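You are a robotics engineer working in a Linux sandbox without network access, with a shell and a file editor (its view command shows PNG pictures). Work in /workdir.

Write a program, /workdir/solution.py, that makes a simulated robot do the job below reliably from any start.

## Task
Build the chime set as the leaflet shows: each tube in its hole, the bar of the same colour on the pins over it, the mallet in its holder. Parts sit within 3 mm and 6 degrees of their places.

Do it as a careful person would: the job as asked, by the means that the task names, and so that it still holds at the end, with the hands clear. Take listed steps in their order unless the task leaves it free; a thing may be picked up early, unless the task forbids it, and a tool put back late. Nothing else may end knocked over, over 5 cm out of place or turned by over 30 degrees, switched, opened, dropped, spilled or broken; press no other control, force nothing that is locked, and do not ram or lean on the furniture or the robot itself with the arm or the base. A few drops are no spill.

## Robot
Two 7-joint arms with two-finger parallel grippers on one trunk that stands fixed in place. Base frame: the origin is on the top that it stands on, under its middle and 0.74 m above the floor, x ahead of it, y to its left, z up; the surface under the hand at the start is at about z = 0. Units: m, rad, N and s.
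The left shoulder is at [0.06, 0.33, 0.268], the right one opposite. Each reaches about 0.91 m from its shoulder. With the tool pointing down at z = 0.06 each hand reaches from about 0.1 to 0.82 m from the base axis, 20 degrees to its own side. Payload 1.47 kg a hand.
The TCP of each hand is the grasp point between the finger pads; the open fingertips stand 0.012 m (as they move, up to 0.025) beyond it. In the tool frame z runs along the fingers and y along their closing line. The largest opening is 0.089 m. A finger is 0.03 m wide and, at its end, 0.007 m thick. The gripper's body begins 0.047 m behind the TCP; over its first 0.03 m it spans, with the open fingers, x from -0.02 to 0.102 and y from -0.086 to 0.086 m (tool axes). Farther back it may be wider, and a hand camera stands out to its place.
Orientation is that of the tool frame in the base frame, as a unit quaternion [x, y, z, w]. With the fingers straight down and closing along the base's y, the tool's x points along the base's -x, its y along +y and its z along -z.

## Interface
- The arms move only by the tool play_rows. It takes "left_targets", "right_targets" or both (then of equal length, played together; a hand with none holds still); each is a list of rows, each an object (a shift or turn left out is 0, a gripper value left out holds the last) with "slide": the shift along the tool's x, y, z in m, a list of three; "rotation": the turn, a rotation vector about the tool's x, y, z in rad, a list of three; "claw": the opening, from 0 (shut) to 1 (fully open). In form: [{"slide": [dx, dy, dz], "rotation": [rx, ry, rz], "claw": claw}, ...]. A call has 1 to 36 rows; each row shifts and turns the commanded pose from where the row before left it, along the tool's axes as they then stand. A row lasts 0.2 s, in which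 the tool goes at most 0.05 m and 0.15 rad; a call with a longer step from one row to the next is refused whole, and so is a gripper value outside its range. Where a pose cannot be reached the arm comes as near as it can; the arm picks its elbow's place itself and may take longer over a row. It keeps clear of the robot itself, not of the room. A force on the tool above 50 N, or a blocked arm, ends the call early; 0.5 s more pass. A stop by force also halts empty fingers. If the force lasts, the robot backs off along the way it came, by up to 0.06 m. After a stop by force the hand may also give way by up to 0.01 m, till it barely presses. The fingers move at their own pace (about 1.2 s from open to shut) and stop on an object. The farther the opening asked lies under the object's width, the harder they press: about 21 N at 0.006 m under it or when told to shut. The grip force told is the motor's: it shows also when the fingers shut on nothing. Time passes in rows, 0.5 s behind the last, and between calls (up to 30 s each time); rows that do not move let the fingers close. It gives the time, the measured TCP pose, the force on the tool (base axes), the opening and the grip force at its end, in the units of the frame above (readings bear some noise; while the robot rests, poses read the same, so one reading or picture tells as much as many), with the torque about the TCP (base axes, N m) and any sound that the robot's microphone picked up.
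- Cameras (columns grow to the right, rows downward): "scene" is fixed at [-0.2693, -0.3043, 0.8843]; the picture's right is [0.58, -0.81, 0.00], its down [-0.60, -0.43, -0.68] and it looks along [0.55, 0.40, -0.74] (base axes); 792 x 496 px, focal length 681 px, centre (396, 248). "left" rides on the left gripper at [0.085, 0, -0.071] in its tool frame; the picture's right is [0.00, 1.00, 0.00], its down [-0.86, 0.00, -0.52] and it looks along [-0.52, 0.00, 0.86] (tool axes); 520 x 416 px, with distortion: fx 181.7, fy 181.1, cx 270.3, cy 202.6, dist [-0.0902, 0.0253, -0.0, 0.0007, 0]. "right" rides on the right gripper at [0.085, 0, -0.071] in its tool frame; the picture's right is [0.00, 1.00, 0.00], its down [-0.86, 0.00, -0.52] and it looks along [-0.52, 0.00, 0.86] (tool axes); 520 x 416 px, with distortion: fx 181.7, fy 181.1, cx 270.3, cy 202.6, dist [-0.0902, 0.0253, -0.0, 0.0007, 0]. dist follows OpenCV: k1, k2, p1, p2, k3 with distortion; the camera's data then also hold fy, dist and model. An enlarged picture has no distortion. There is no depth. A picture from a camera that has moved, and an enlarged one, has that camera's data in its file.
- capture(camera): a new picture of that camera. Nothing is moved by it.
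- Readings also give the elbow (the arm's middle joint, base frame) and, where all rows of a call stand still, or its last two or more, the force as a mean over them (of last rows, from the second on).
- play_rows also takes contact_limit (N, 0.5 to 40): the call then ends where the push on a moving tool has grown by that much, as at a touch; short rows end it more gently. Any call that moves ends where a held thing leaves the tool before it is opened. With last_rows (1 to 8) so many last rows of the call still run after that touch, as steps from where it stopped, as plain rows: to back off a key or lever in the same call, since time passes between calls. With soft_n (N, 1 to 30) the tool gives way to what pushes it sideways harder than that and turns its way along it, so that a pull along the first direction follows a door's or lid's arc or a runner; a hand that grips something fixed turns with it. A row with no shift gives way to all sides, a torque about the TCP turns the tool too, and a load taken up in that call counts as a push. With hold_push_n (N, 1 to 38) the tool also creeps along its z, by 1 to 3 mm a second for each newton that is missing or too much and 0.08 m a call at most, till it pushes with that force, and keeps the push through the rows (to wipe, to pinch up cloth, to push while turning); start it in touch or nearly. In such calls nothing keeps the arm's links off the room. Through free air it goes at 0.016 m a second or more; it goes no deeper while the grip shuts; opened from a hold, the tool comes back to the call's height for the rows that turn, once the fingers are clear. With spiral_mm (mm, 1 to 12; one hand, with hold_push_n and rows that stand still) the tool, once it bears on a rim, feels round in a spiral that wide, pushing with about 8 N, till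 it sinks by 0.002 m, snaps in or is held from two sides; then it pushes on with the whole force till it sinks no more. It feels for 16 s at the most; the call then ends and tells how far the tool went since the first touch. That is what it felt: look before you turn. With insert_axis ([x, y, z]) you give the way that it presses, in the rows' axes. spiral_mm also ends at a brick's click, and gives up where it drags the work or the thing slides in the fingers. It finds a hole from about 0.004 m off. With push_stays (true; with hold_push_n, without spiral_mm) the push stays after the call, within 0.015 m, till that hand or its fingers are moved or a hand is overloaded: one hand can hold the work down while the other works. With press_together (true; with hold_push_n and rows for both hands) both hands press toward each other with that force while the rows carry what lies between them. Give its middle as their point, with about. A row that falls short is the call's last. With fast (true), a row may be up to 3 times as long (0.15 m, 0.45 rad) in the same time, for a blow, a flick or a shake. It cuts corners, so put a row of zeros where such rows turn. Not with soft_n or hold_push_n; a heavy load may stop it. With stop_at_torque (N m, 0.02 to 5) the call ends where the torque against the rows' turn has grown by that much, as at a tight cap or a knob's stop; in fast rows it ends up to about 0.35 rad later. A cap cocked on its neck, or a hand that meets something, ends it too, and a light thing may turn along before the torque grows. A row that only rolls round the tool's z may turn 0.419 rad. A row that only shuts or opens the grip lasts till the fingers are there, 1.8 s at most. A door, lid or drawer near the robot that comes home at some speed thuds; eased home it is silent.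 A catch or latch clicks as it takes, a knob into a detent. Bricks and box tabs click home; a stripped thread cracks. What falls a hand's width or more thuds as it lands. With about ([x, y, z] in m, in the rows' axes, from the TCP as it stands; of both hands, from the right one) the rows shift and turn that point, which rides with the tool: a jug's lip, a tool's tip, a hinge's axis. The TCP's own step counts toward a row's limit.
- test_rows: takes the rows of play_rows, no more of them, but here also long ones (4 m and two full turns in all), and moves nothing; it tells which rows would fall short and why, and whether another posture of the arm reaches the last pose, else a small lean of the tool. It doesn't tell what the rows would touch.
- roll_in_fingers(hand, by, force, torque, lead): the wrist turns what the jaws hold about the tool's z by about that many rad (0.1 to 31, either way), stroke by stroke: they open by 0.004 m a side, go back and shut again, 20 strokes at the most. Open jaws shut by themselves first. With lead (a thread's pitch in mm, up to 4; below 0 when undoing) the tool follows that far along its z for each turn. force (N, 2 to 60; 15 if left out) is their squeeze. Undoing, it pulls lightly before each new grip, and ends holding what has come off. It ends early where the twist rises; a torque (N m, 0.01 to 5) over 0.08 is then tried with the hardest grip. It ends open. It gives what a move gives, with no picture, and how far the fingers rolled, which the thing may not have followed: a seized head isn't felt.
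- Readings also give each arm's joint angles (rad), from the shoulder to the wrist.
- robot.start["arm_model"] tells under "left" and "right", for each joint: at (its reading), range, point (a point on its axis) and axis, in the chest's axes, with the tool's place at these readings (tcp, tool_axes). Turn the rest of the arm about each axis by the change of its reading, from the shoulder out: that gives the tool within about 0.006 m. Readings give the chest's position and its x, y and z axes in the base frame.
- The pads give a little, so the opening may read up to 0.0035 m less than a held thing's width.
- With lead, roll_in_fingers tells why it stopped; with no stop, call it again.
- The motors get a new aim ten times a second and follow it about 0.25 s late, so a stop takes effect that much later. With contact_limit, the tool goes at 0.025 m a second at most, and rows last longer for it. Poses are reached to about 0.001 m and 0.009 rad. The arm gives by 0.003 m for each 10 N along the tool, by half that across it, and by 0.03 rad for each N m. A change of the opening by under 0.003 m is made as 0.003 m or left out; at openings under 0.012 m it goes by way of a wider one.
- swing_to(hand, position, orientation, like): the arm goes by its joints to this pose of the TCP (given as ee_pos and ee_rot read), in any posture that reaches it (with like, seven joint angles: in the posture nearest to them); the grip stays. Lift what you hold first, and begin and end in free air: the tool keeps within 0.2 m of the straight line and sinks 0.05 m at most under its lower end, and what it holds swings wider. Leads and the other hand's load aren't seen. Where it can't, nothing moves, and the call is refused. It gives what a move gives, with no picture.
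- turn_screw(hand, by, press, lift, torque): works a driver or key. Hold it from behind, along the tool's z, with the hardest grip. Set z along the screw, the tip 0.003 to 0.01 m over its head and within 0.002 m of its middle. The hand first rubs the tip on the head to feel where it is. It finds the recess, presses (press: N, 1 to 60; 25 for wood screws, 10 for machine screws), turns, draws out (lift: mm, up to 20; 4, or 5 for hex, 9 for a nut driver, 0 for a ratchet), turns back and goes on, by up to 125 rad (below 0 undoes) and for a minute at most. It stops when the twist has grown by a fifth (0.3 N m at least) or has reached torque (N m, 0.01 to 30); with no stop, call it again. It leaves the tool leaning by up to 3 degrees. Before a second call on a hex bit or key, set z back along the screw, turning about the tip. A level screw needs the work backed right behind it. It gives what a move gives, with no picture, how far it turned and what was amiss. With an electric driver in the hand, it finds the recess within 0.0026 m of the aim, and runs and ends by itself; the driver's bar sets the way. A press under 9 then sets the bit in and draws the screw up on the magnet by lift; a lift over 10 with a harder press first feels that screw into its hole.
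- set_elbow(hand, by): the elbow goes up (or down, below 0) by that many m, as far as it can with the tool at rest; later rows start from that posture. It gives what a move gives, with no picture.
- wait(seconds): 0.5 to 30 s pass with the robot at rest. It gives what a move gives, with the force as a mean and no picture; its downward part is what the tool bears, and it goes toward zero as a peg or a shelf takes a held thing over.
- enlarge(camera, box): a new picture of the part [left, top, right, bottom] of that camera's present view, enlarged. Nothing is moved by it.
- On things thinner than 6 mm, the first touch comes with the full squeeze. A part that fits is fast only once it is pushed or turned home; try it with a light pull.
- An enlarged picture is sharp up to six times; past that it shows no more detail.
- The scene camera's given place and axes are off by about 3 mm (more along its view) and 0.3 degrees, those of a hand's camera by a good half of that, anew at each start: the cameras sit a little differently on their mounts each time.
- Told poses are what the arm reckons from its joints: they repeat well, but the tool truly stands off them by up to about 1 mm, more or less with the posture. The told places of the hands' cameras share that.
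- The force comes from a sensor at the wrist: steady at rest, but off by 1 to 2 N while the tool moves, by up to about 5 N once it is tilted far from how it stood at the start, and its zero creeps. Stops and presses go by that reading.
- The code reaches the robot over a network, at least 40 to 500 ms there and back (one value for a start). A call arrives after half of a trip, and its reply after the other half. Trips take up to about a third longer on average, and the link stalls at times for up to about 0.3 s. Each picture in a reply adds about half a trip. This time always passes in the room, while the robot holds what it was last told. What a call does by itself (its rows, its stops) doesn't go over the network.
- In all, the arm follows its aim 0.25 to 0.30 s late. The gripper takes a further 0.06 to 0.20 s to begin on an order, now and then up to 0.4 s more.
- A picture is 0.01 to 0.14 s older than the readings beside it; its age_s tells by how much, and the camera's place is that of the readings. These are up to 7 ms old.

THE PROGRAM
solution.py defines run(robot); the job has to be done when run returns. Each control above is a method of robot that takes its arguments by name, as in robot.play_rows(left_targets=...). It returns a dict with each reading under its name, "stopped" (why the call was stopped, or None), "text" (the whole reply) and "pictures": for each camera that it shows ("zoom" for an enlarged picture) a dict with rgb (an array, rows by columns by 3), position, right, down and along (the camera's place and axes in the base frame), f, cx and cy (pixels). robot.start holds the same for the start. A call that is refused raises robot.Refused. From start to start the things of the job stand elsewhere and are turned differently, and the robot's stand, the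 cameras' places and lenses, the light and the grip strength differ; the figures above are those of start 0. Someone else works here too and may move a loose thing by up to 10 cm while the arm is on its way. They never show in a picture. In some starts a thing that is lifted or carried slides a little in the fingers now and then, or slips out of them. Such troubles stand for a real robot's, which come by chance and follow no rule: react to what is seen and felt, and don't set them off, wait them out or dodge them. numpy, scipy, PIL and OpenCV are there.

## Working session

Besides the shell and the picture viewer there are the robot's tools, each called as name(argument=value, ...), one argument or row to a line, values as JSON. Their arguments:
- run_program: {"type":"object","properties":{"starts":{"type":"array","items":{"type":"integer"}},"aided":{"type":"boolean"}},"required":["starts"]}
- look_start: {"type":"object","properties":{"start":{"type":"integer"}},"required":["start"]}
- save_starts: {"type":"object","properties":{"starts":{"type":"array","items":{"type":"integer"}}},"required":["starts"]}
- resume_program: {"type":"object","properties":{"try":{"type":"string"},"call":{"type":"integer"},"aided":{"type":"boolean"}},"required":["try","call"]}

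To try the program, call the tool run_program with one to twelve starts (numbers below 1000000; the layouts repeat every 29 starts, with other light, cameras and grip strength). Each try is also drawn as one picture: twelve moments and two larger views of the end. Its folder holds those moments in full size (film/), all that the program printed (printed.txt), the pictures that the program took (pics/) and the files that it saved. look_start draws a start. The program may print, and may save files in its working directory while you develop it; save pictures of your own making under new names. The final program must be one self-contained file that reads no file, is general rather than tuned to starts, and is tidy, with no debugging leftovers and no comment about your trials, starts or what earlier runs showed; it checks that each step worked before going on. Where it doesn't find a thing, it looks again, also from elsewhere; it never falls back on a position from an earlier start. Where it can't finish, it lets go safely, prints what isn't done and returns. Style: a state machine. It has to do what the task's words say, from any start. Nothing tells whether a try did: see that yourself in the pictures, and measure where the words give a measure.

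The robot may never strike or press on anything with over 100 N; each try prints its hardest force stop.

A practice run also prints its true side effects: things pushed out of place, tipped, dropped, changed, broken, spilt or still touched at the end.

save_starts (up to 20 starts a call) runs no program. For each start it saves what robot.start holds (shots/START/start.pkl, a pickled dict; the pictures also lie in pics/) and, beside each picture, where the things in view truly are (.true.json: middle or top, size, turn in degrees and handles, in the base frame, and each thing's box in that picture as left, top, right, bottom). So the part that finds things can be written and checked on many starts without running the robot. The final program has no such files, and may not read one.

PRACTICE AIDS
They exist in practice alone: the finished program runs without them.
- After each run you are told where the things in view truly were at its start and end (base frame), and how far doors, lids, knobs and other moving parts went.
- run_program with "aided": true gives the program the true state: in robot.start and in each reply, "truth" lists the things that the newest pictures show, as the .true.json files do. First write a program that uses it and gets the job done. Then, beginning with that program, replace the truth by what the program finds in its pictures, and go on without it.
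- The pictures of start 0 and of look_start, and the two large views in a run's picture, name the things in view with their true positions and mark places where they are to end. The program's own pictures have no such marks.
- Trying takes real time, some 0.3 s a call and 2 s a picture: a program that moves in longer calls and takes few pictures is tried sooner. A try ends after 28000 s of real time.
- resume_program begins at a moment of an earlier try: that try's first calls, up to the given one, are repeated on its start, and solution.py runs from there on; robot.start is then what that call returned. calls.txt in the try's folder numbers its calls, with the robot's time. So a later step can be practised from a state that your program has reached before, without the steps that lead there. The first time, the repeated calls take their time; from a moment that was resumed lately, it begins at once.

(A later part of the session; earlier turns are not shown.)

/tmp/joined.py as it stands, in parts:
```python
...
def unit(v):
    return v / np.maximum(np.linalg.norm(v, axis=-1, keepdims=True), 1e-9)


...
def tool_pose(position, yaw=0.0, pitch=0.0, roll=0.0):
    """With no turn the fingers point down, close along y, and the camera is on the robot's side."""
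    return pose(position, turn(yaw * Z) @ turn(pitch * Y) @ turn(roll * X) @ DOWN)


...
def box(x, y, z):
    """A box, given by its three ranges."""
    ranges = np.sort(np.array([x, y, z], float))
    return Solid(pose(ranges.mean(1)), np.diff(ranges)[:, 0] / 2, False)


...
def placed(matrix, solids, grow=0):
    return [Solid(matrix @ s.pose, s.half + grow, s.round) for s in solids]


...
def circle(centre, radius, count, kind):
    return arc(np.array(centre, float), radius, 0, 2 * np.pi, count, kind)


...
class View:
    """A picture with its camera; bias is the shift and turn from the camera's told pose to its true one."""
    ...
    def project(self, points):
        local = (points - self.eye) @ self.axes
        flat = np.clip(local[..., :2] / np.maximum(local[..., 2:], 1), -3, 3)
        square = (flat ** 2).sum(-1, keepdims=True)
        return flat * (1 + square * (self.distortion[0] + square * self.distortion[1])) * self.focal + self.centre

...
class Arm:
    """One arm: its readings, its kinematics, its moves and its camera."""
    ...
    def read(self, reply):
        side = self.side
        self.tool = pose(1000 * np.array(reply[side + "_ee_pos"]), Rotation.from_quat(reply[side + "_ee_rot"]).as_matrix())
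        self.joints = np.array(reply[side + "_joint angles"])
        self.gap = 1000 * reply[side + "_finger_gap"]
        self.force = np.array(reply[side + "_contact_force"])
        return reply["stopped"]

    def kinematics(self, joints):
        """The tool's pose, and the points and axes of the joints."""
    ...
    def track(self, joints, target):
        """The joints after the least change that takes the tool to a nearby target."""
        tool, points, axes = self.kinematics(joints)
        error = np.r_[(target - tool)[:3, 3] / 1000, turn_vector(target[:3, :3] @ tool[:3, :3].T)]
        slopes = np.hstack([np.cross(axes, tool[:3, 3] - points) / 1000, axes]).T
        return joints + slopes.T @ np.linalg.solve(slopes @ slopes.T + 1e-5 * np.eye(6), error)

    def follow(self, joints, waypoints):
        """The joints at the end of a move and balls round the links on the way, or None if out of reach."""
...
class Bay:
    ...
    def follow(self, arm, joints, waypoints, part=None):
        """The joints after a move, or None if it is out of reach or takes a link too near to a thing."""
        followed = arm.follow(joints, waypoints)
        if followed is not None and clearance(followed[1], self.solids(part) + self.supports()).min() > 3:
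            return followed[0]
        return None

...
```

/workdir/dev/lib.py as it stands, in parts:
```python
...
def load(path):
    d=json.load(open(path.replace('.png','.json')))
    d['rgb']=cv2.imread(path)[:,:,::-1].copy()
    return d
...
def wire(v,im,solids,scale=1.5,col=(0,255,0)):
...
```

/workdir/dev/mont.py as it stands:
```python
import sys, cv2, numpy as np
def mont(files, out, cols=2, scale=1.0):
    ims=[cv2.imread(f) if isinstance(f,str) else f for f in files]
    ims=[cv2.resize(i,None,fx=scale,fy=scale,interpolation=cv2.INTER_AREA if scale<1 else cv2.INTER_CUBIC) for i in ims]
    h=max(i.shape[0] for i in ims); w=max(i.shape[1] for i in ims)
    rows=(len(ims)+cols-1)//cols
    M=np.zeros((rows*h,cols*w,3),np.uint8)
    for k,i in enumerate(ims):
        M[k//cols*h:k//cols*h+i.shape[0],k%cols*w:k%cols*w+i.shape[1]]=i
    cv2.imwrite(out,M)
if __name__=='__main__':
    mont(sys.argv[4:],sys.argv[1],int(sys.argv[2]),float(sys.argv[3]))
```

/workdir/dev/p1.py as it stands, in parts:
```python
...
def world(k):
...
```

View /workdir/view/m1.png

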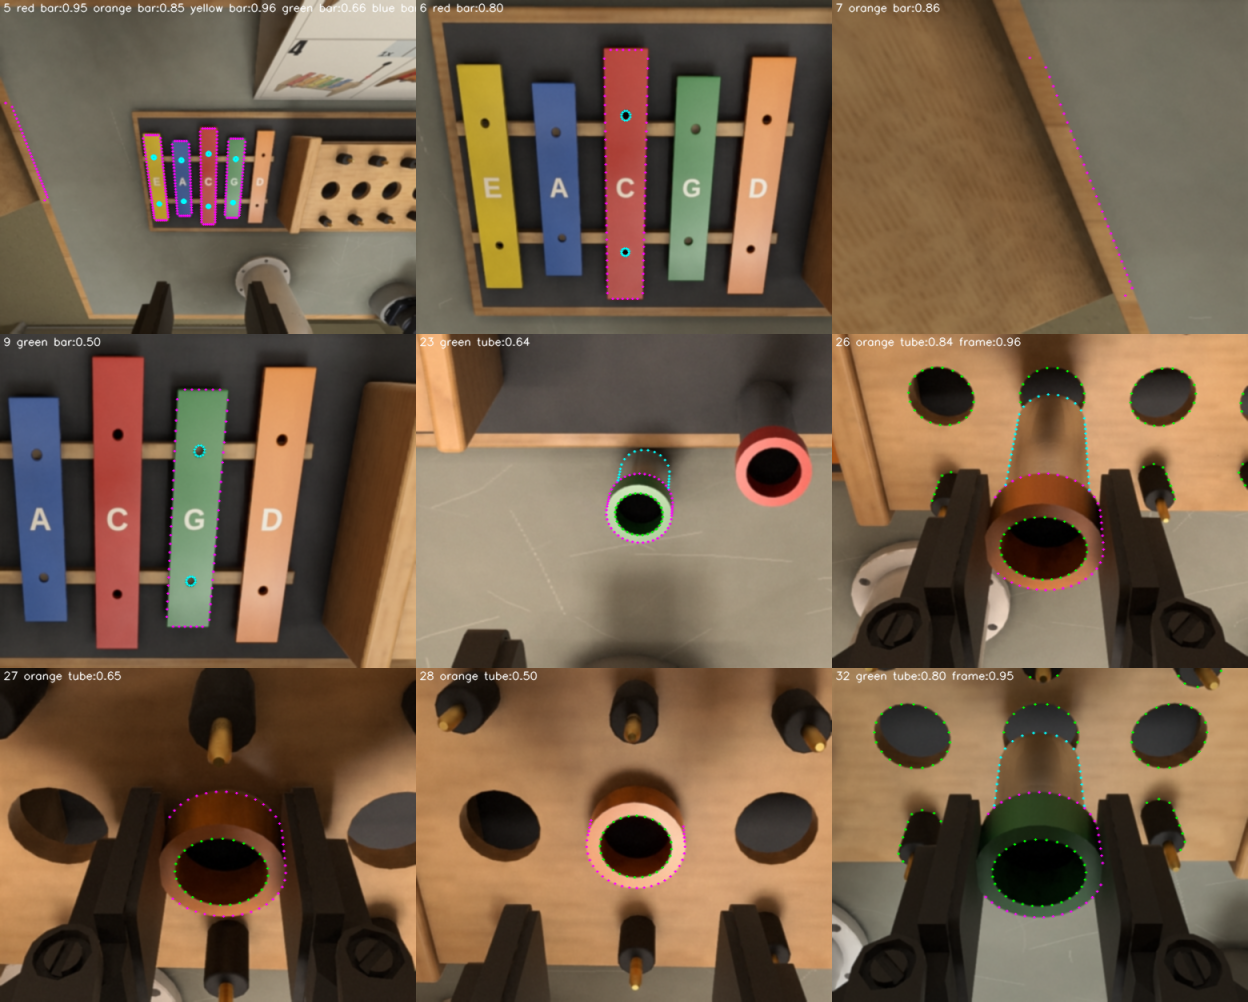

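```bash
cd /workdir && sed -n '307,345p;414,450p' /tmp/l.txt | cut -c1-190 | sed 's/ q\[.*\] / /; s/{.contact_limit.: \(.\)}/L\1/' | grep -v "fit v.* q0.[0-3]"; grep -o "stopped in row.*" /tmp/l.txt | sort | uniq -c
```

```text
[ 6039  2272]   plan green bar left seat at[285.4 410.8  37.4] [-180    0    0] w26/33 c3.1 1.5s
[ 6039  2272] APPROACH green bar
[ 6041  2279]     play left n11  -> [285.1 410.   96.9] [-179.8   -0.2    0.1] gap33.2 F[-1.1 -0.5 -0.8] 
[ 6042  2279]     fit v65 green bar q0.75 n86 [284.9 413.7  26.7] z[ 0.5  0.  57.3] yaw0.2 d[-0.6  3.   8.6]
[ 6042  2279]     fit v65 green bar q0.77 n86 [285.  413.7  27.1] z[ 0.3  0.  57.3] yaw0.2 d[-0.4  3.   9. ]
[ 6042  2279] CHOOSE green bar
[ 6043  2279]   plan green bar left seat at[284.9 413.7  44.3] [-180    0    0] w26/38 c0.6 1.3s
[ 6043  2279] APPROACH green bar
[ 6044  2282]     play left n3  -> [285.8 414.4 105.2] [-179.8   -0.1   -0. ] gap38.0 F[-1.2 -0.2 -1.3] 
[ 6045  2282]     fit v66 green bar q0.69 n86 [284.9 413.4  26.7] z[ 0.4  0.  57.3] yaw0.2 d[-0.  -0.4  0.1]
[ 6045  2282]     fit v66 green bar q0.69 n86 [284.9 413.4  26.8] z[ 0.4  0.1 57.3] yaw0.2 d[ 0.  -0.4  0.1]
[ 6045  2282] GRASP green bar
[ 6047  2285]     play left n6 L6 -> [285.1 412.8  78.8] [-179.8   -0.6    0.3] gap38.0 F[-1.3 -0.2 -0.9] 
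[ 6048  2287]     play left n7 L6 -> [284.3 413.6  48.8] [-179.8   -0.5   -0.3] gap38.0 F[-1.  -0.1 -1.3] 
[ 6049  2288]     play left n1 L6 -> [284.5 413.8  44.3] [-179.9   -0.5   -0.3] gap38.0 F[-1.3 -0.3 -1. ] 
[ 6050  2289]     play left n1  -> [284.6 413.8  44.4] [-179.9   -0.2   -0. ] gap26.0 F[-1.4 -0.5 -1. ] 
[ 6052  2291]     play left n4  -> [285.2 412.9  83.4] [-179.9   -0.6   -0.1] gap26.0 F[-1.2 -0.4 -1.5] 
[ 6052  2291] CARRY green bar
[ 6055  2294]     play left n19  -> [285.5 287.3 223.9] [-179.9   -0.3   -0.2] gap0.0 F[-1.2 -0.1 -1.6] stopped in row 11 (left hand): the held thing le
[ 6055  2294] RECOVER green bar
[ 6056  2296]     play left n1  -> [285.3 287.4 223.5] [-179.9   -0.3   -0.2] gap30.0 F[-1.3 -0.1 -1.1] 
[ 6058  2300]     play left n17  -> [279.9 478.7 340.2] [-89.8  -0.2  -0. ] gap30.0 F[-1.5 -0.5 -1.7] 
[ 6060  2304]     play left n14  -> [275.4 458.8 330.3] [179.8   0.1  -0.1] gap30.0 F[-1.  -0.4 -0.8] 
[ 6061  2304]     fit v67 green bar q0.47 n86 [285.4 346.1  17.6] z[ 0.   0.  57.3] yaw0.2 d[-47.1   3.7   0.6]
[ 6062  2304]     fit v67 green bar q0.47 n86 [285.4 346.1  17.7] z[ 0.   0.  57.3] yaw-179.8 
[ 6062  2304]     fit v67 green bar q0.46 n86 [285.4 346.1  17.6] z[ 0.   0.  57.3] yaw0.2 d[51.3  3.7  0.6]
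[ 6062  2304]     fit v67 green bar q0.50 n84 [285.2 339.7  17.4] z[ 0.   0.  57.3] yaw0.8 
[ 6069  2312]     play left n15  -> [275.1 319.4 299.5] [90.1 -0.2  0.2] gap30.0 F[-1.3  0.  -1. ] 
[ 6070  2312]     fit v70 green bar q0.78 n29 [287.9 347.   17.1] z[-0.  -0.  57.3] yaw0.2 d[-49.9  -7.7   0.1]
[ 6071  2312]     fit v70 green bar q0.79 n29 [287.9 347.   17.1] z[ 0.  -0.  57.3] yaw0.2 
[ 6071  2312]     fit v70 green bar q0.78 n29 [287.9 347.   17.1] z[-0.  -0.  57.3] yaw0.2 d[51.6 -7.7  0.1]
[ 6071  2312]     fit v70 green bar q0.79 n29 [282.8 347.   17. ] z[ 0.  -0.  57.3] yaw0.2 
[ 6074  2312]     fit v72 green bar q0.50 n27 [282.9 346.1  17. ] z[-0.   0.  57.3] yaw0.3 d[-54.9  -8.6  -0. ]
[ 6079  2322]     play left n27  -> [280.5 478.2 339.8] [-90.   -0.4  -0.1] gap30.0 F[-1.3 -0.2 -1.2] 
[ 6082  2328]     play left n21  -> [276.  589.5 299.7] [134.7  -0.4   0. ] gap30.0 F[-1.2  0.  -1.2] 
[ 6083  2328]     fit v73 green bar q0.62 n57 [269.4 336.2  17. ] z[ 0.   0.  57.3] yaw0.2 d[31.8 -5.3  0. ]
[ 6083  2328]     fit v73 green bar q0.52 n74 [281.2 347.   17. ] z[ 0.   0.  57.3] yaw-179.7 
[ 6083  2328]     fit v73 green bar q0.75 n43 [282.8 336.2  16.9] z[-0.  -0.  57.3] yaw0.2 d[-20.4  -5.3  -0.1]
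[ 6084  2328]     fit v73 green bar q0.75 n43 [282.9 336.3  17. ] z[-0.   0.  57.3] yaw0.3 
[ 6629  2384]   plan mallet left seat at[ 340.4 -166.8  186.9] [-120  -45    0] w24/36 c1.6 474.4s
[ 6629  2384] APPROACH mallet
[ 6633  2570]     play left n25  -> [ 360.  -130.8  232.6] [-120.4  -45.3    0.5] gap36.0 F[-1.9 -0.7 -0.6] 
[ 6634  2570]     fit v100 mallet q0.72 n68 [ 338.8 -172.1  175.4] z[ 0.  -0.  57.3] yaw-0.1 d[-0.4 -3.1 -1. ]
[ 6634  2570]     fit v100 mallet q0.48 n66 [ 334.9 -179.4  169.8] z[-0.5 -1.2 57.3] yaw-0.1 d[ -4.2 -10.4  -6.6]
[ 6634  2570] GRASP mallet
[ 6636  2572]     play left n6 L6 -> [ 352.5 -148.4  210.7] [-120.1  -45.1   -0. ] gap36.0 F[-2.  -0.9 -1. ] 
[ 6637  2575]     play left n7 L6 -> [ 341.5 -167.6  189. ] [-120.1  -45.1   -0. ] gap36.0 F[-1.9 -0.9 -0.8] 
[ 6638  2576]     play left n1 L6 -> [ 340.5 -169.3  185.6] [-120.1  -45.1   -0. ] gap36.0 F[-1.7 -0.8 -0.6] 
[ 6639  2577]     play left n1  -> [ 340.3 -169.3  185.5] [-120.2  -44.5    0.3] gap23.6 F[-1.7 -0.8 -0.4] 
[ 6641  2580]     play left n10  -> [ 350.9 -151.   256.1] [-120.2  -45.     0.2] gap23.6 F[-1.8 -0.9 -1.5] 
[ 6641  2580] CARRY mallet
[ 6645  2584]     play left n9  -> [335.3  42.3 283.2] [-119.7  -45.2   -0.3] gap23.6 F[-2.  -1.2 -1.1] 
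[ 6645  2584] ALIGN mallet
[ 6646  2585]     play left n2  -> [335.5  19.6 281.8] [-120.   -44.8   -0. ] gap23.6 F[-2.  -0.7 -1. ] 
[ 6647  2585]     fit v101 mallet q0.95 n87 [335.2  19.8 273. ] z[-0.2 -0.2 57.3] yaw-0.1 d[0.9 2.3 1.7]
[ 6647  2585]     fit v101 frame q0.91 n30 [285.4 189.3  86.4] z[ 0.  -0.  57.3] yaw0.0 d[ 0.6 -0.  -0.1]
[ 6647  2585] LOWER mallet
[ 6647  2585]   goal seat [335.9  40.1 230.1] [-119.9  -45.    -0.1] rise 50 held [ 6.2 -0.3  6.3] z[-40.5  -0.1 -40.5] yaw67.9
[ 6648  2587]     play left n3  -> [335.8  40.3 280.2] [-119.9  -45.3   -0.1] gap23.6 F[-1.8 -0.9 -1. ] 
[ 6649  2588]     play left n3 L6 -> [335.9  40.  273.5] [-119.9  -44.8    0. ] gap23.6 F[-2.  -0.7 -0.8] 
[ 6650  2589]     play left n2 L6 -> [336.4  41.  269.4] [-119.9  -45.    -0.4] gap23.6 F[-1.9 -0.8 -0.9] 
[ 6651  2590]     play left n1 L6 -> [335.9  39.6 268.2] [-120.   -45.    -0.3] gap23.6 F[-1.9 -0.7 -1.1] 
[ 6652  2591]     play left n1 L6 -> [335.3  40.5 266.1] [-120.   -45.3    0.3] gap23.6 F[-2.  -0.8 -1. ] 
[ 6655  2596]     play left n18 L7 -> [335.4  40.4 230.8] [-119.9  -45.2    0.2] gap23.6 F[-2.1 -0.8  1.4] 
[ 6656  2596]     fit v102 mallet q0.86 n62 [335.2  40.8 221.9] z[-1.9 -3.  57.2] yaw0.1 d[ 0.1  0.4 -0.1]
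[ 6658  2598]     play left n7  -> [335.3  40.6 279.6] [-119.9  -45.1    0.3] gap23.6 F[-1.8 -0.7 -1.1] 
[ 6658  2598] ALIGN mallet
[ 6659  2599]     play left n2  -> [335.7  18.2 280.2] [-119.8  -45.    -0.4] gap23.6 F[-1.9 -0.7 -1.1] 
[ 6660  2599]     fit v103 mallet q0.84 n87 [335.7  18.8 271.5] z[-2.8 -5.4 57. ] yaw-0.3 d[0.3 0.1 0.2]
[ 6660  2599]     fit v103 frame q0.91 n29 [285.2 189.   86.3] z[ 0.  -0.  57.3] yaw0.1 d[-0.3 -0.3 -0.1]
[ 6660  2599] CARRY mallet
[ 6663  2603]     play left n3  -> [336.1  39.9 280.2] [-119.7  -50.8   -0.4] gap23.6 F[-2.  -0.9 -0.9] 
[ 6663  2603] ALIGN mallet
[ 6664  2604]     play left n2  -> [335.1  18.6 279.8] [-120.3  -51.5    0.3] gap23.6 F[-1.9 -0.8 -0.8] 
[ 6665  2604]     fit v104 mallet q0.77 n87 [333.8  16.9 270.9] z[ 0.3  0.9 57.3] yaw-0.2 d[-0.9 -1.3 -0.1]
[ 6666  2604]     fit v104 mallet q0.95 n87 [334.5  18.3 270.7] z[ 3.2  6.1 56.9] yaw-0.3 
      1 stopped in row 11 (left hand): the held thing left the tool; the commanded pose is now the measured one
      3 stopped in row 36 (right hand): the arm was blocked (forearm on something outside); the commanded pose is now the measured one
```

```bash
cd /workdir && cat > /tmp/a.py <<'E'
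import sys; sys.path.insert(0,'/workdir/dev')
from lib import *
import pickle,p1
class Rb: start=pickle.load(open('/workdir/shots/0/start.pkl','rb'))
a=Arm(Rb,'right'); q=np.array([2.3,-1.1,-1.,1.9,-1.,1.9,-1.6]); T=tool_pose((425.9,-127,338.6),*np.radians([-15.5,-4.7,-.5]))
for _ in range(5): q=a.track(q,T)
print(a.kinematics(q)[1]); print(a.follow(q,[T,T])[1])
ims=[]
for k in (11,24):
    st=pickle.load(open(f'/workdir/shots/{k}/start.pkl','rb')); v=View(st['pictures']['scene']); bay=p1.world(k)
    im=cv2.resize(np.asarray(st['pictures']['scene']['rgb'])[:,:,::-1],None,fx=1.3,fy=1.3,interpolation=cv2.INTER_CUBIC)
    wire(v,im,placed(bay.bench.pose,[box((229,260),(-500,500),(0,602)),box((160,260),(-500,500),(620,640))]),1.3); ims.append(im)
mont(ims,'/workdir/view/m1.png',1,1)
E
python3 /tmp/a.py
```

```text
[[  59.93 -330.01  268.  ]
 [  59.93 -330.01  268.  ]
 [ 235.22 -520.41  405.47]
 [ 258.   -480.73  431.33]
 [ 387.42 -192.98  585.35]
 [ 387.42 -192.98  585.35]
 [ 414.44 -122.42  487.89]]
[[ 425.96 -203.19  588.62   50.  ]
 [ 348.89 -182.78  582.07   50.  ]
 [ 367.79 -276.16  557.14   70.  ]
 [ 350.33 -350.1   532.08   70.  ]
 [ 332.87 -424.04  507.01   70.  ]
 [ 315.42 -497.98  481.94   70.  ]]
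```

View /workdir/view/m1.png

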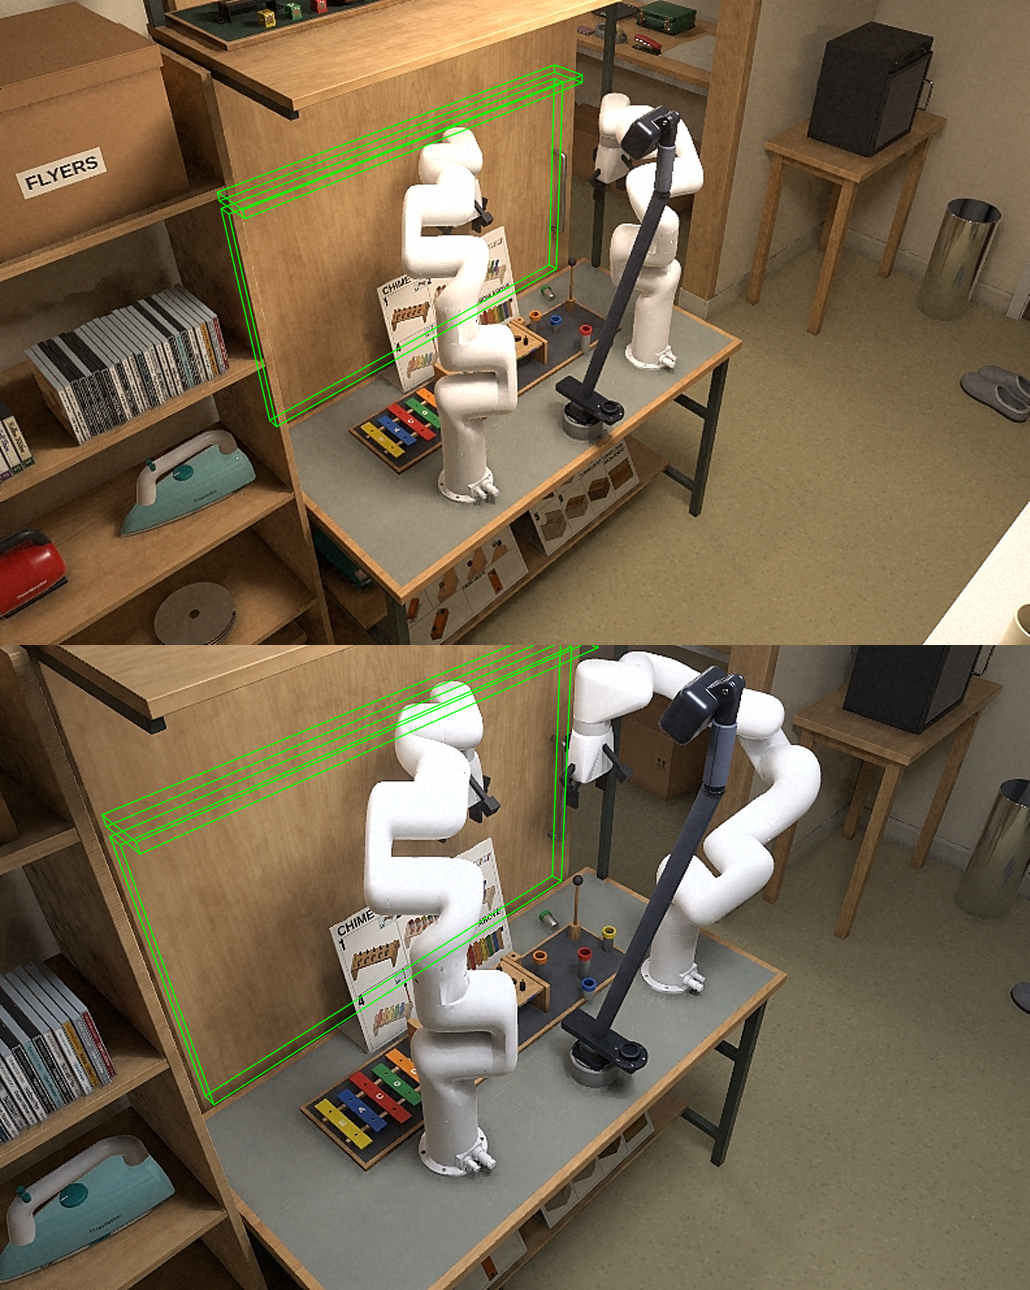

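```bash
cd /workdir && cat > /tmp/a.py <<'E'
import sys; sys.path.insert(0,'/workdir/dev')
from lib import *
import pickle,p1
def links(points,axes):
    S,U,E,W,F=points[1],points[2],points[3],points[5],points[6]
    up=unit(U-S); fore=axes[4]*np.sign(axes[4]@(E-W)); 
    B=[[*(S+a*up+s*axes[1]),r] for a,s,r in ((0,-65,55),(70,-65,55),(140,-20,52),(215,0,50),(280,0,48))]
    B+=[[*(E+s*axes[3]),r] for s,r in((0,50),(-80,50))]
    B+=[[*(W+a*fore+s*axes[3]),r] for a,s,r in((320,-80,48),(270,-60,46),(230,0,46),(170,0,44))]
    B+=[[*(W+a*fore+s*axes[5]),r] for a,s,r in((110,-15,46),(60,-65,44),(0,-65,44),(0,0,44))]
    B+=[[*(F-a*axes[6]*np.sign(axes[6]@(F-W))),46] for a in (40,100)]
    return np.array(B)
ims=[]
for k in map(int,sys.argv[1:]):
    class Rb: start=pickle.load(open(f'/workdir/shots/{k}/start.pkl','rb'))
    v=View(Rb.start['pictures']['scene']); sc=2
    im=cv2.resize(np.asarray(Rb.start['pictures']['scene']['rgb'])[:,:,::-1],None,fx=sc,fy=sc,interpolation=cv2.INTER_CUBIC); P=[]
    for side in('left','right'):
        a=Arm(Rb,side); _,p,ax=a.kinematics(a.joints)
        for i,b in enumerate(links(p,ax)):
            c=v.project(b[:3])*sc; r=b[3]*v.focal[0]/((b[:3]-v.eye)@v.axes[:,2])*sc; P.append(c)
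            cv2.circle(im,tuple(int(x) for x in c),int(r),(0,200,0) if i<5 else (0,0,255) if i<11 else (255,0,0),1,cv2.LINE_AA)
    lo=np.maximum(np.min(P,0)-70,0).astype(int); hi=(np.max(P,0)+70).astype(int); c=im[lo[1]:hi[1],lo[0]:hi[0]]; f=min(650/c.shape[1],520/c.shape[0]); ims.append(cv2.resize(c,None,fx=f,fy=f,interpolation=cv2.INTER_AREA))
mont(ims,'/workdir/view/m1.png',2,1)
E
python3 /tmp/a.py 11 24
```

```text
(no output)
```

View /workdir/view/m1.png

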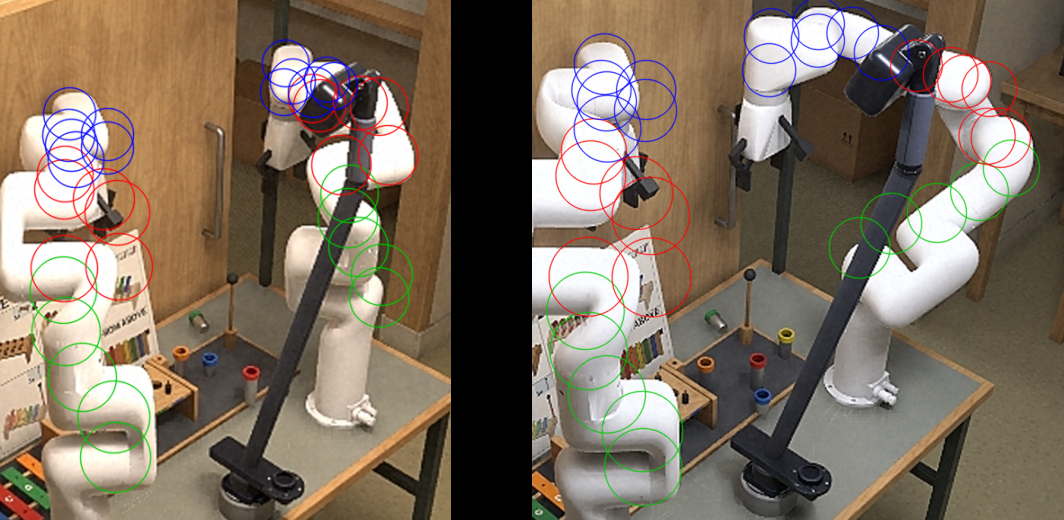

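```bash
cd /workdir && python3 - <<'E'
s=open('/tmp/a.py').read()
a=s.index('    up=unit'); b=s.index('    return np.array(B)')
s=s[:a]+'''    up=unit(U-S); fore=axes[4]*np.sign(axes[4]@(E-W)); h=np.sign(axes[3]@np.cross(up,E-U)); print(h,end=' ')
    l1,l3,l5=h*axes[1],h*axes[3],h*axes[5]
    B=[[*(S+a*up+s*l1),r] for a,s,r in ((0,-70,55),(80,-70,55),(120,0,50),(190,0,48))]+[[*(E-35*l3),50]]
    B+=[[*(E+s*l3),r] for s,r in((30,48),(85,48))]
    B+=[[*(W+a*fore+s*l3),r] for a,s,r in((290,85,46),(235,75,46),(225,0,46),(165,0,42))]
    B+=[[*(W+a*fore+s*l5),r] for a,s,r in((105,20,44),(60,68,40),(0,68,42),(0,0,44))]
    B+=[[*(F-a*axes[6]*np.sign(axes[6]@(F-W))),46] for a in (40,100)]
'''+s[b:]
open('/tmp/a.py','w').write(s)
E
python3 /tmp/a.py 11 24 16 0
```

```text
1.0 1.0 1.0 1.0 1.0 1.0 1.0 1.0 
```

View /workdir/view/m1.png

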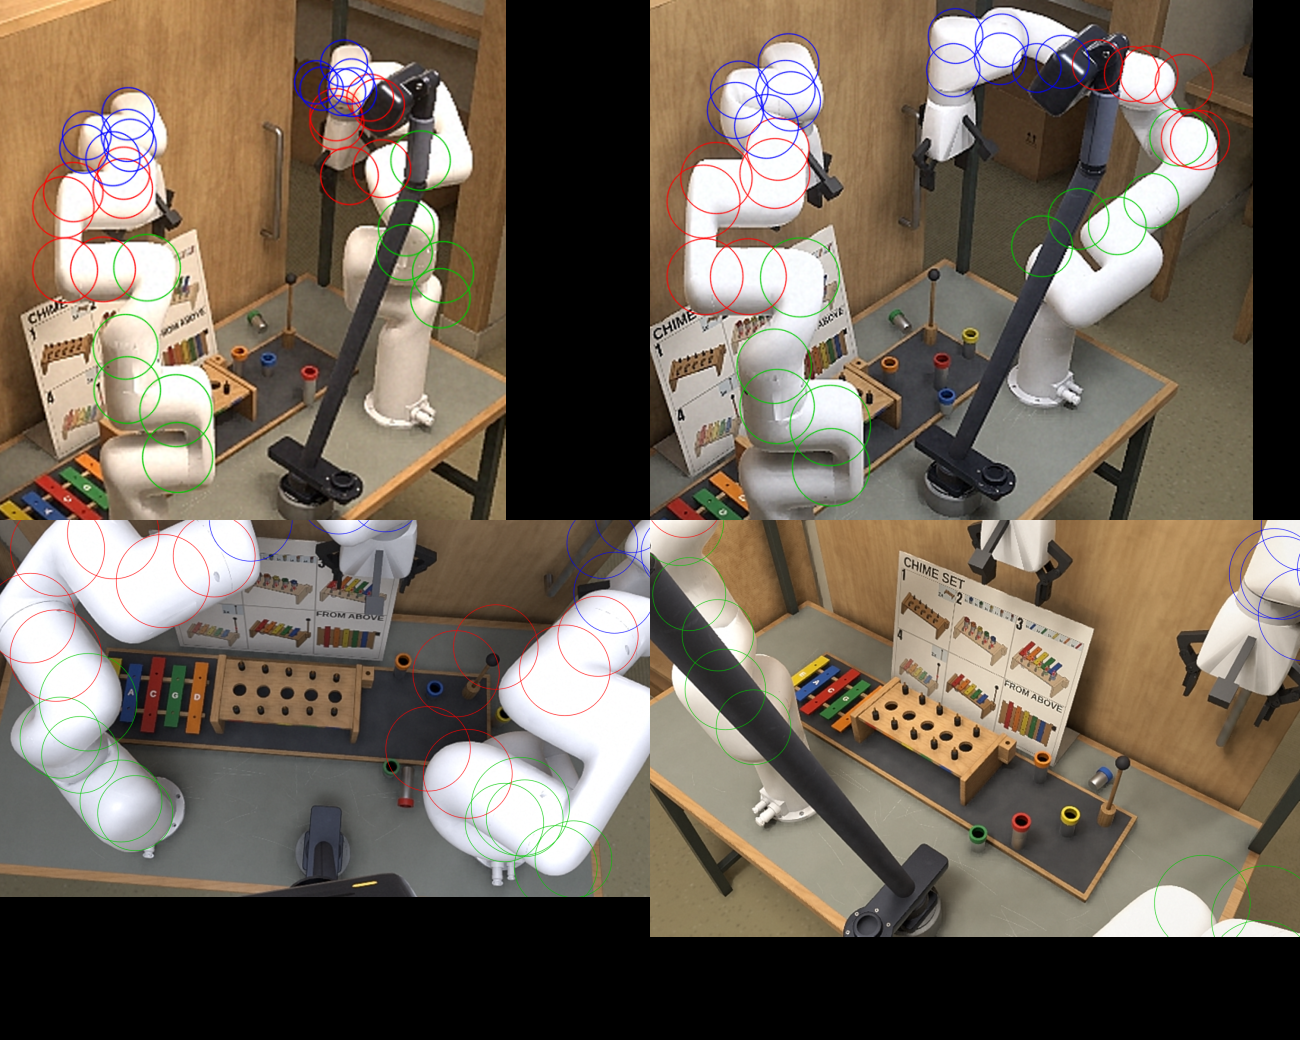

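```bash
cd /workdir && python3 - <<'E'
s=open('/tmp/a.py').read()
s=s.replace("h=np.sign(axes[3]@np.cross(up,E-U)); print(h,end=' ')","h=np.sign(S[1])")
open('/tmp/a.py','w').write(s)
open('/tmp/b.py','w').write(s[:s.index('ims=[]')]+'''
class Rb: start=pickle.load(open('/workdir/shots/0/start.pkl','rb'))
a=Arm(Rb,'right'); q=np.array([2.3,-1.1,-1.,1.9,-1.,1.9,-1.6]); T=tool_pose((425.9,-127,338.6),*np.radians([-15.5,-4.7,-.5]))
for _ in range(5): q=a.track(q,T)
_,p,ax=a.kinematics(q); print(ax); print(links(p,ax)[4:])
''')
E
python3 /tmp/b.py; python3 /tmp/a.py 24 3 12 21; grep -n "play_rows" runs/010_start0/calls.txt | awk '$0~/ 29[0-9]\.| 28[5-9]\./' | head; sed -n '1,3p' runs/010_start0/calls.txt
```

```text
[[ 0.    0.    1.  ]
 [-0.74 -0.68  0.  ]
 [ 0.6  -0.65  0.47]
 [-0.67 -0.09  0.73]
 [ 0.22  0.92  0.31]
 [-0.96  0.26 -0.08]
 [ 0.08 -0.03 -1.  ]]
[[ 234.43 -483.88  457.02   50.  ]
 [ 278.2  -478.04  409.32   48.  ]
 [ 315.23 -473.1   368.95   48.  ]
 [ 381.38 -453.37  432.09   46.  ]
 [ 386.65 -403.44  456.67   46.  ]
 [ 338.33 -400.93  514.84   46.  ]
 [ 351.42 -345.48  533.64   42.  ]
 [ 383.78 -295.13  554.08   44.  ]
 [ 439.85 -265.79  572.11   40.  ]
 [ 452.94 -210.34  590.91   42.  ]
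 [ 387.42 -192.98  585.35   44.  ]
 [ 411.37 -121.21  527.75   46.  ]
 [ 406.78 -119.39  587.55   46.  ]]
182:182 297.6 s play_rows
1 1.5 s play_rows
2 3.1 s play_rows
3 3.3 s test_rows
```

View /workdir/view/m1.png

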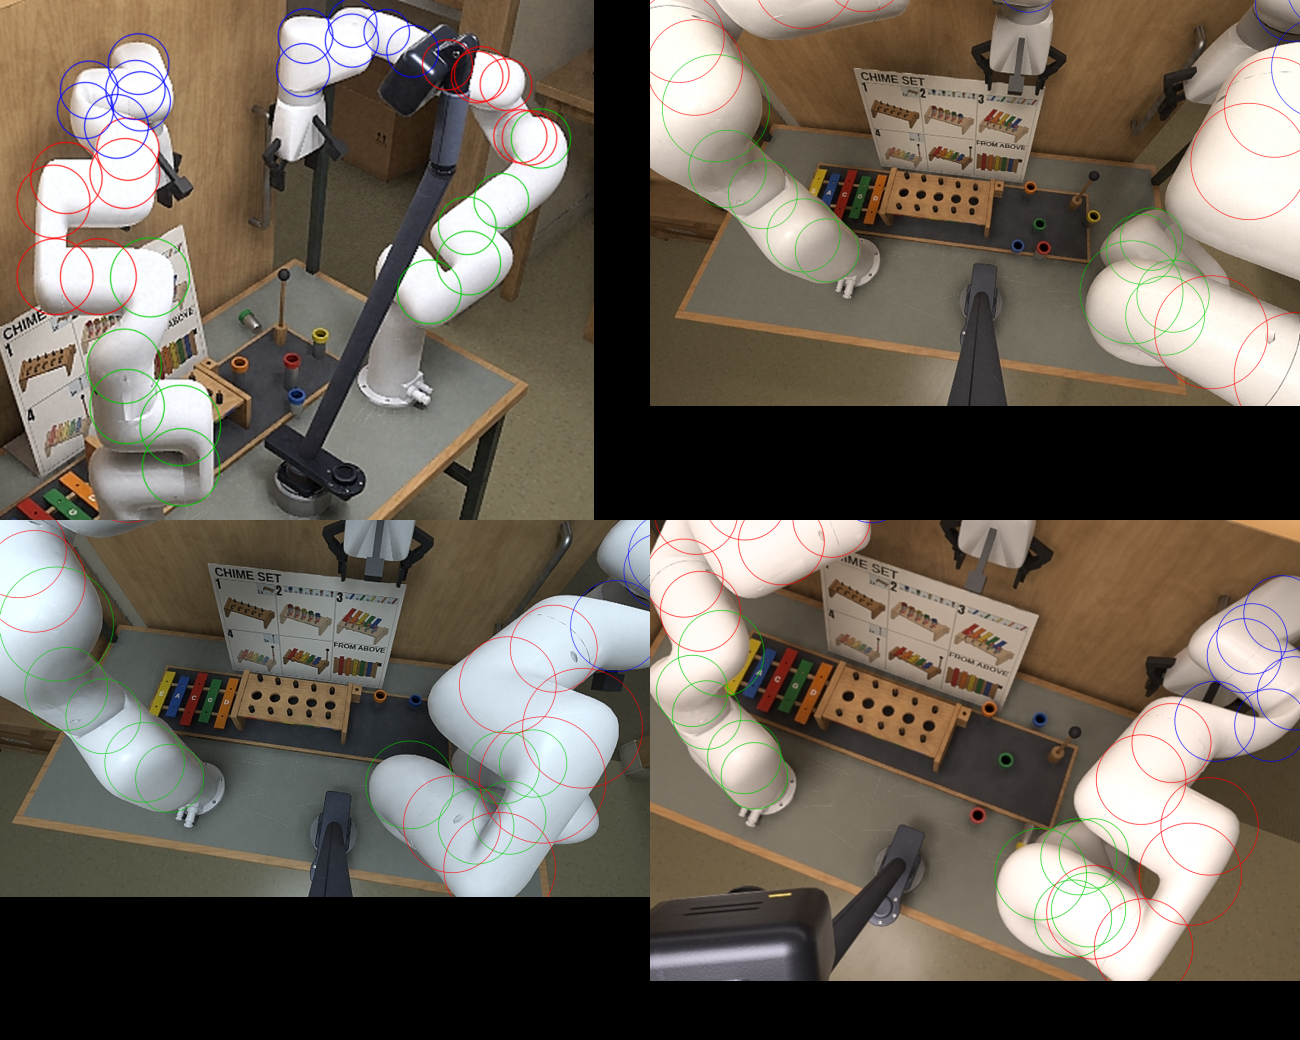

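```bash
cd /workdir && cat > /tmp/c.py <<'E'
import sys; sys.path.insert(0,'/workdir/dev')
from lib import *
import pickle,p1
ims=[]
for k,cam,(x0,y0,x1,y1) in ((24,'scene',(380,60,620,300)),(11,'scene',(380,60,620,300)),(0,'right',(200,100,520,416)),(21,'right',(200,100,520,416)),(0,'scene',(60,0,300,240)),(16,'left',(0,100,320,416))):
    st=pickle.load(open(f'/workdir/shots/{k}/start.pkl','rb')); v=View(st['pictures'][cam]); bay=p1.world(k); sc=430/(x1-x0)
    im=cv2.resize(np.asarray(st['pictures'][cam]['rgb'])[:,:,::-1],None,fx=sc,fy=sc,interpolation=cv2.INTER_CUBIC)
    wire(v,im,placed(bay.bench.pose,eval(sys.argv[1])),sc); ims.append(im[int(y0*sc):int(y1*sc),int(x0*sc):int(x1*sc)])
mont(ims,'/workdir/view/m1.png',3,1)
E
python3 /tmp/c.py "[box((182, 240), (-487, -451), (115, 455)),box((190, 240), (-625, -560), (0, 500)),box((229,260),(-500,500),(0,1)),box((-135, 400), (580, 590), (0, 300))]"
```

```text
(no output)
```

View /workdir/view/m1.png

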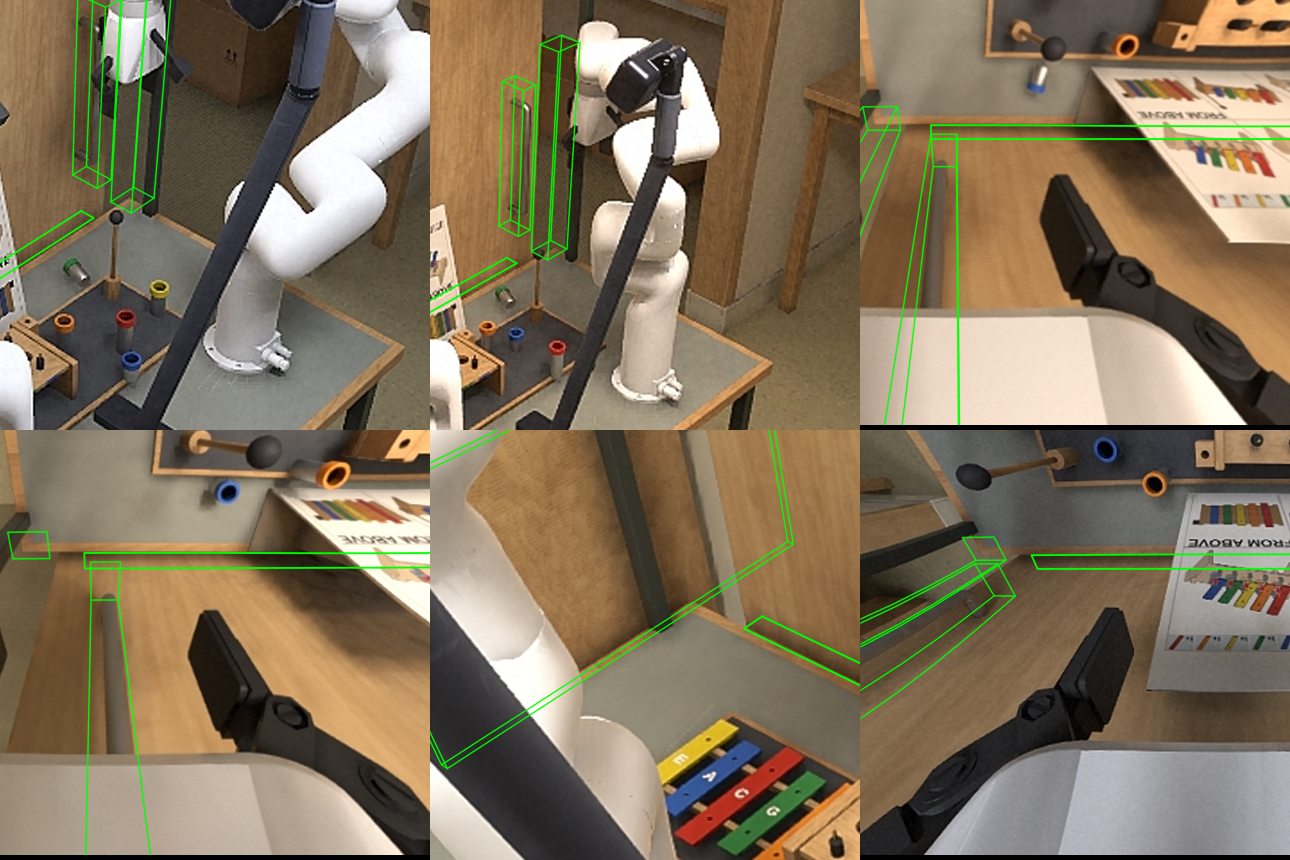

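```bash
cd /workdir && python3 /tmp/c.py "[box((138, 182), (-617, -573), (0, 500)),box((138, 182), (555, 600), (0, 500)),box((-365,225),(-609,591),(-1,0)),box((130, 400), (600, 610), (0, 500))]"
```

```text
(no output)
```

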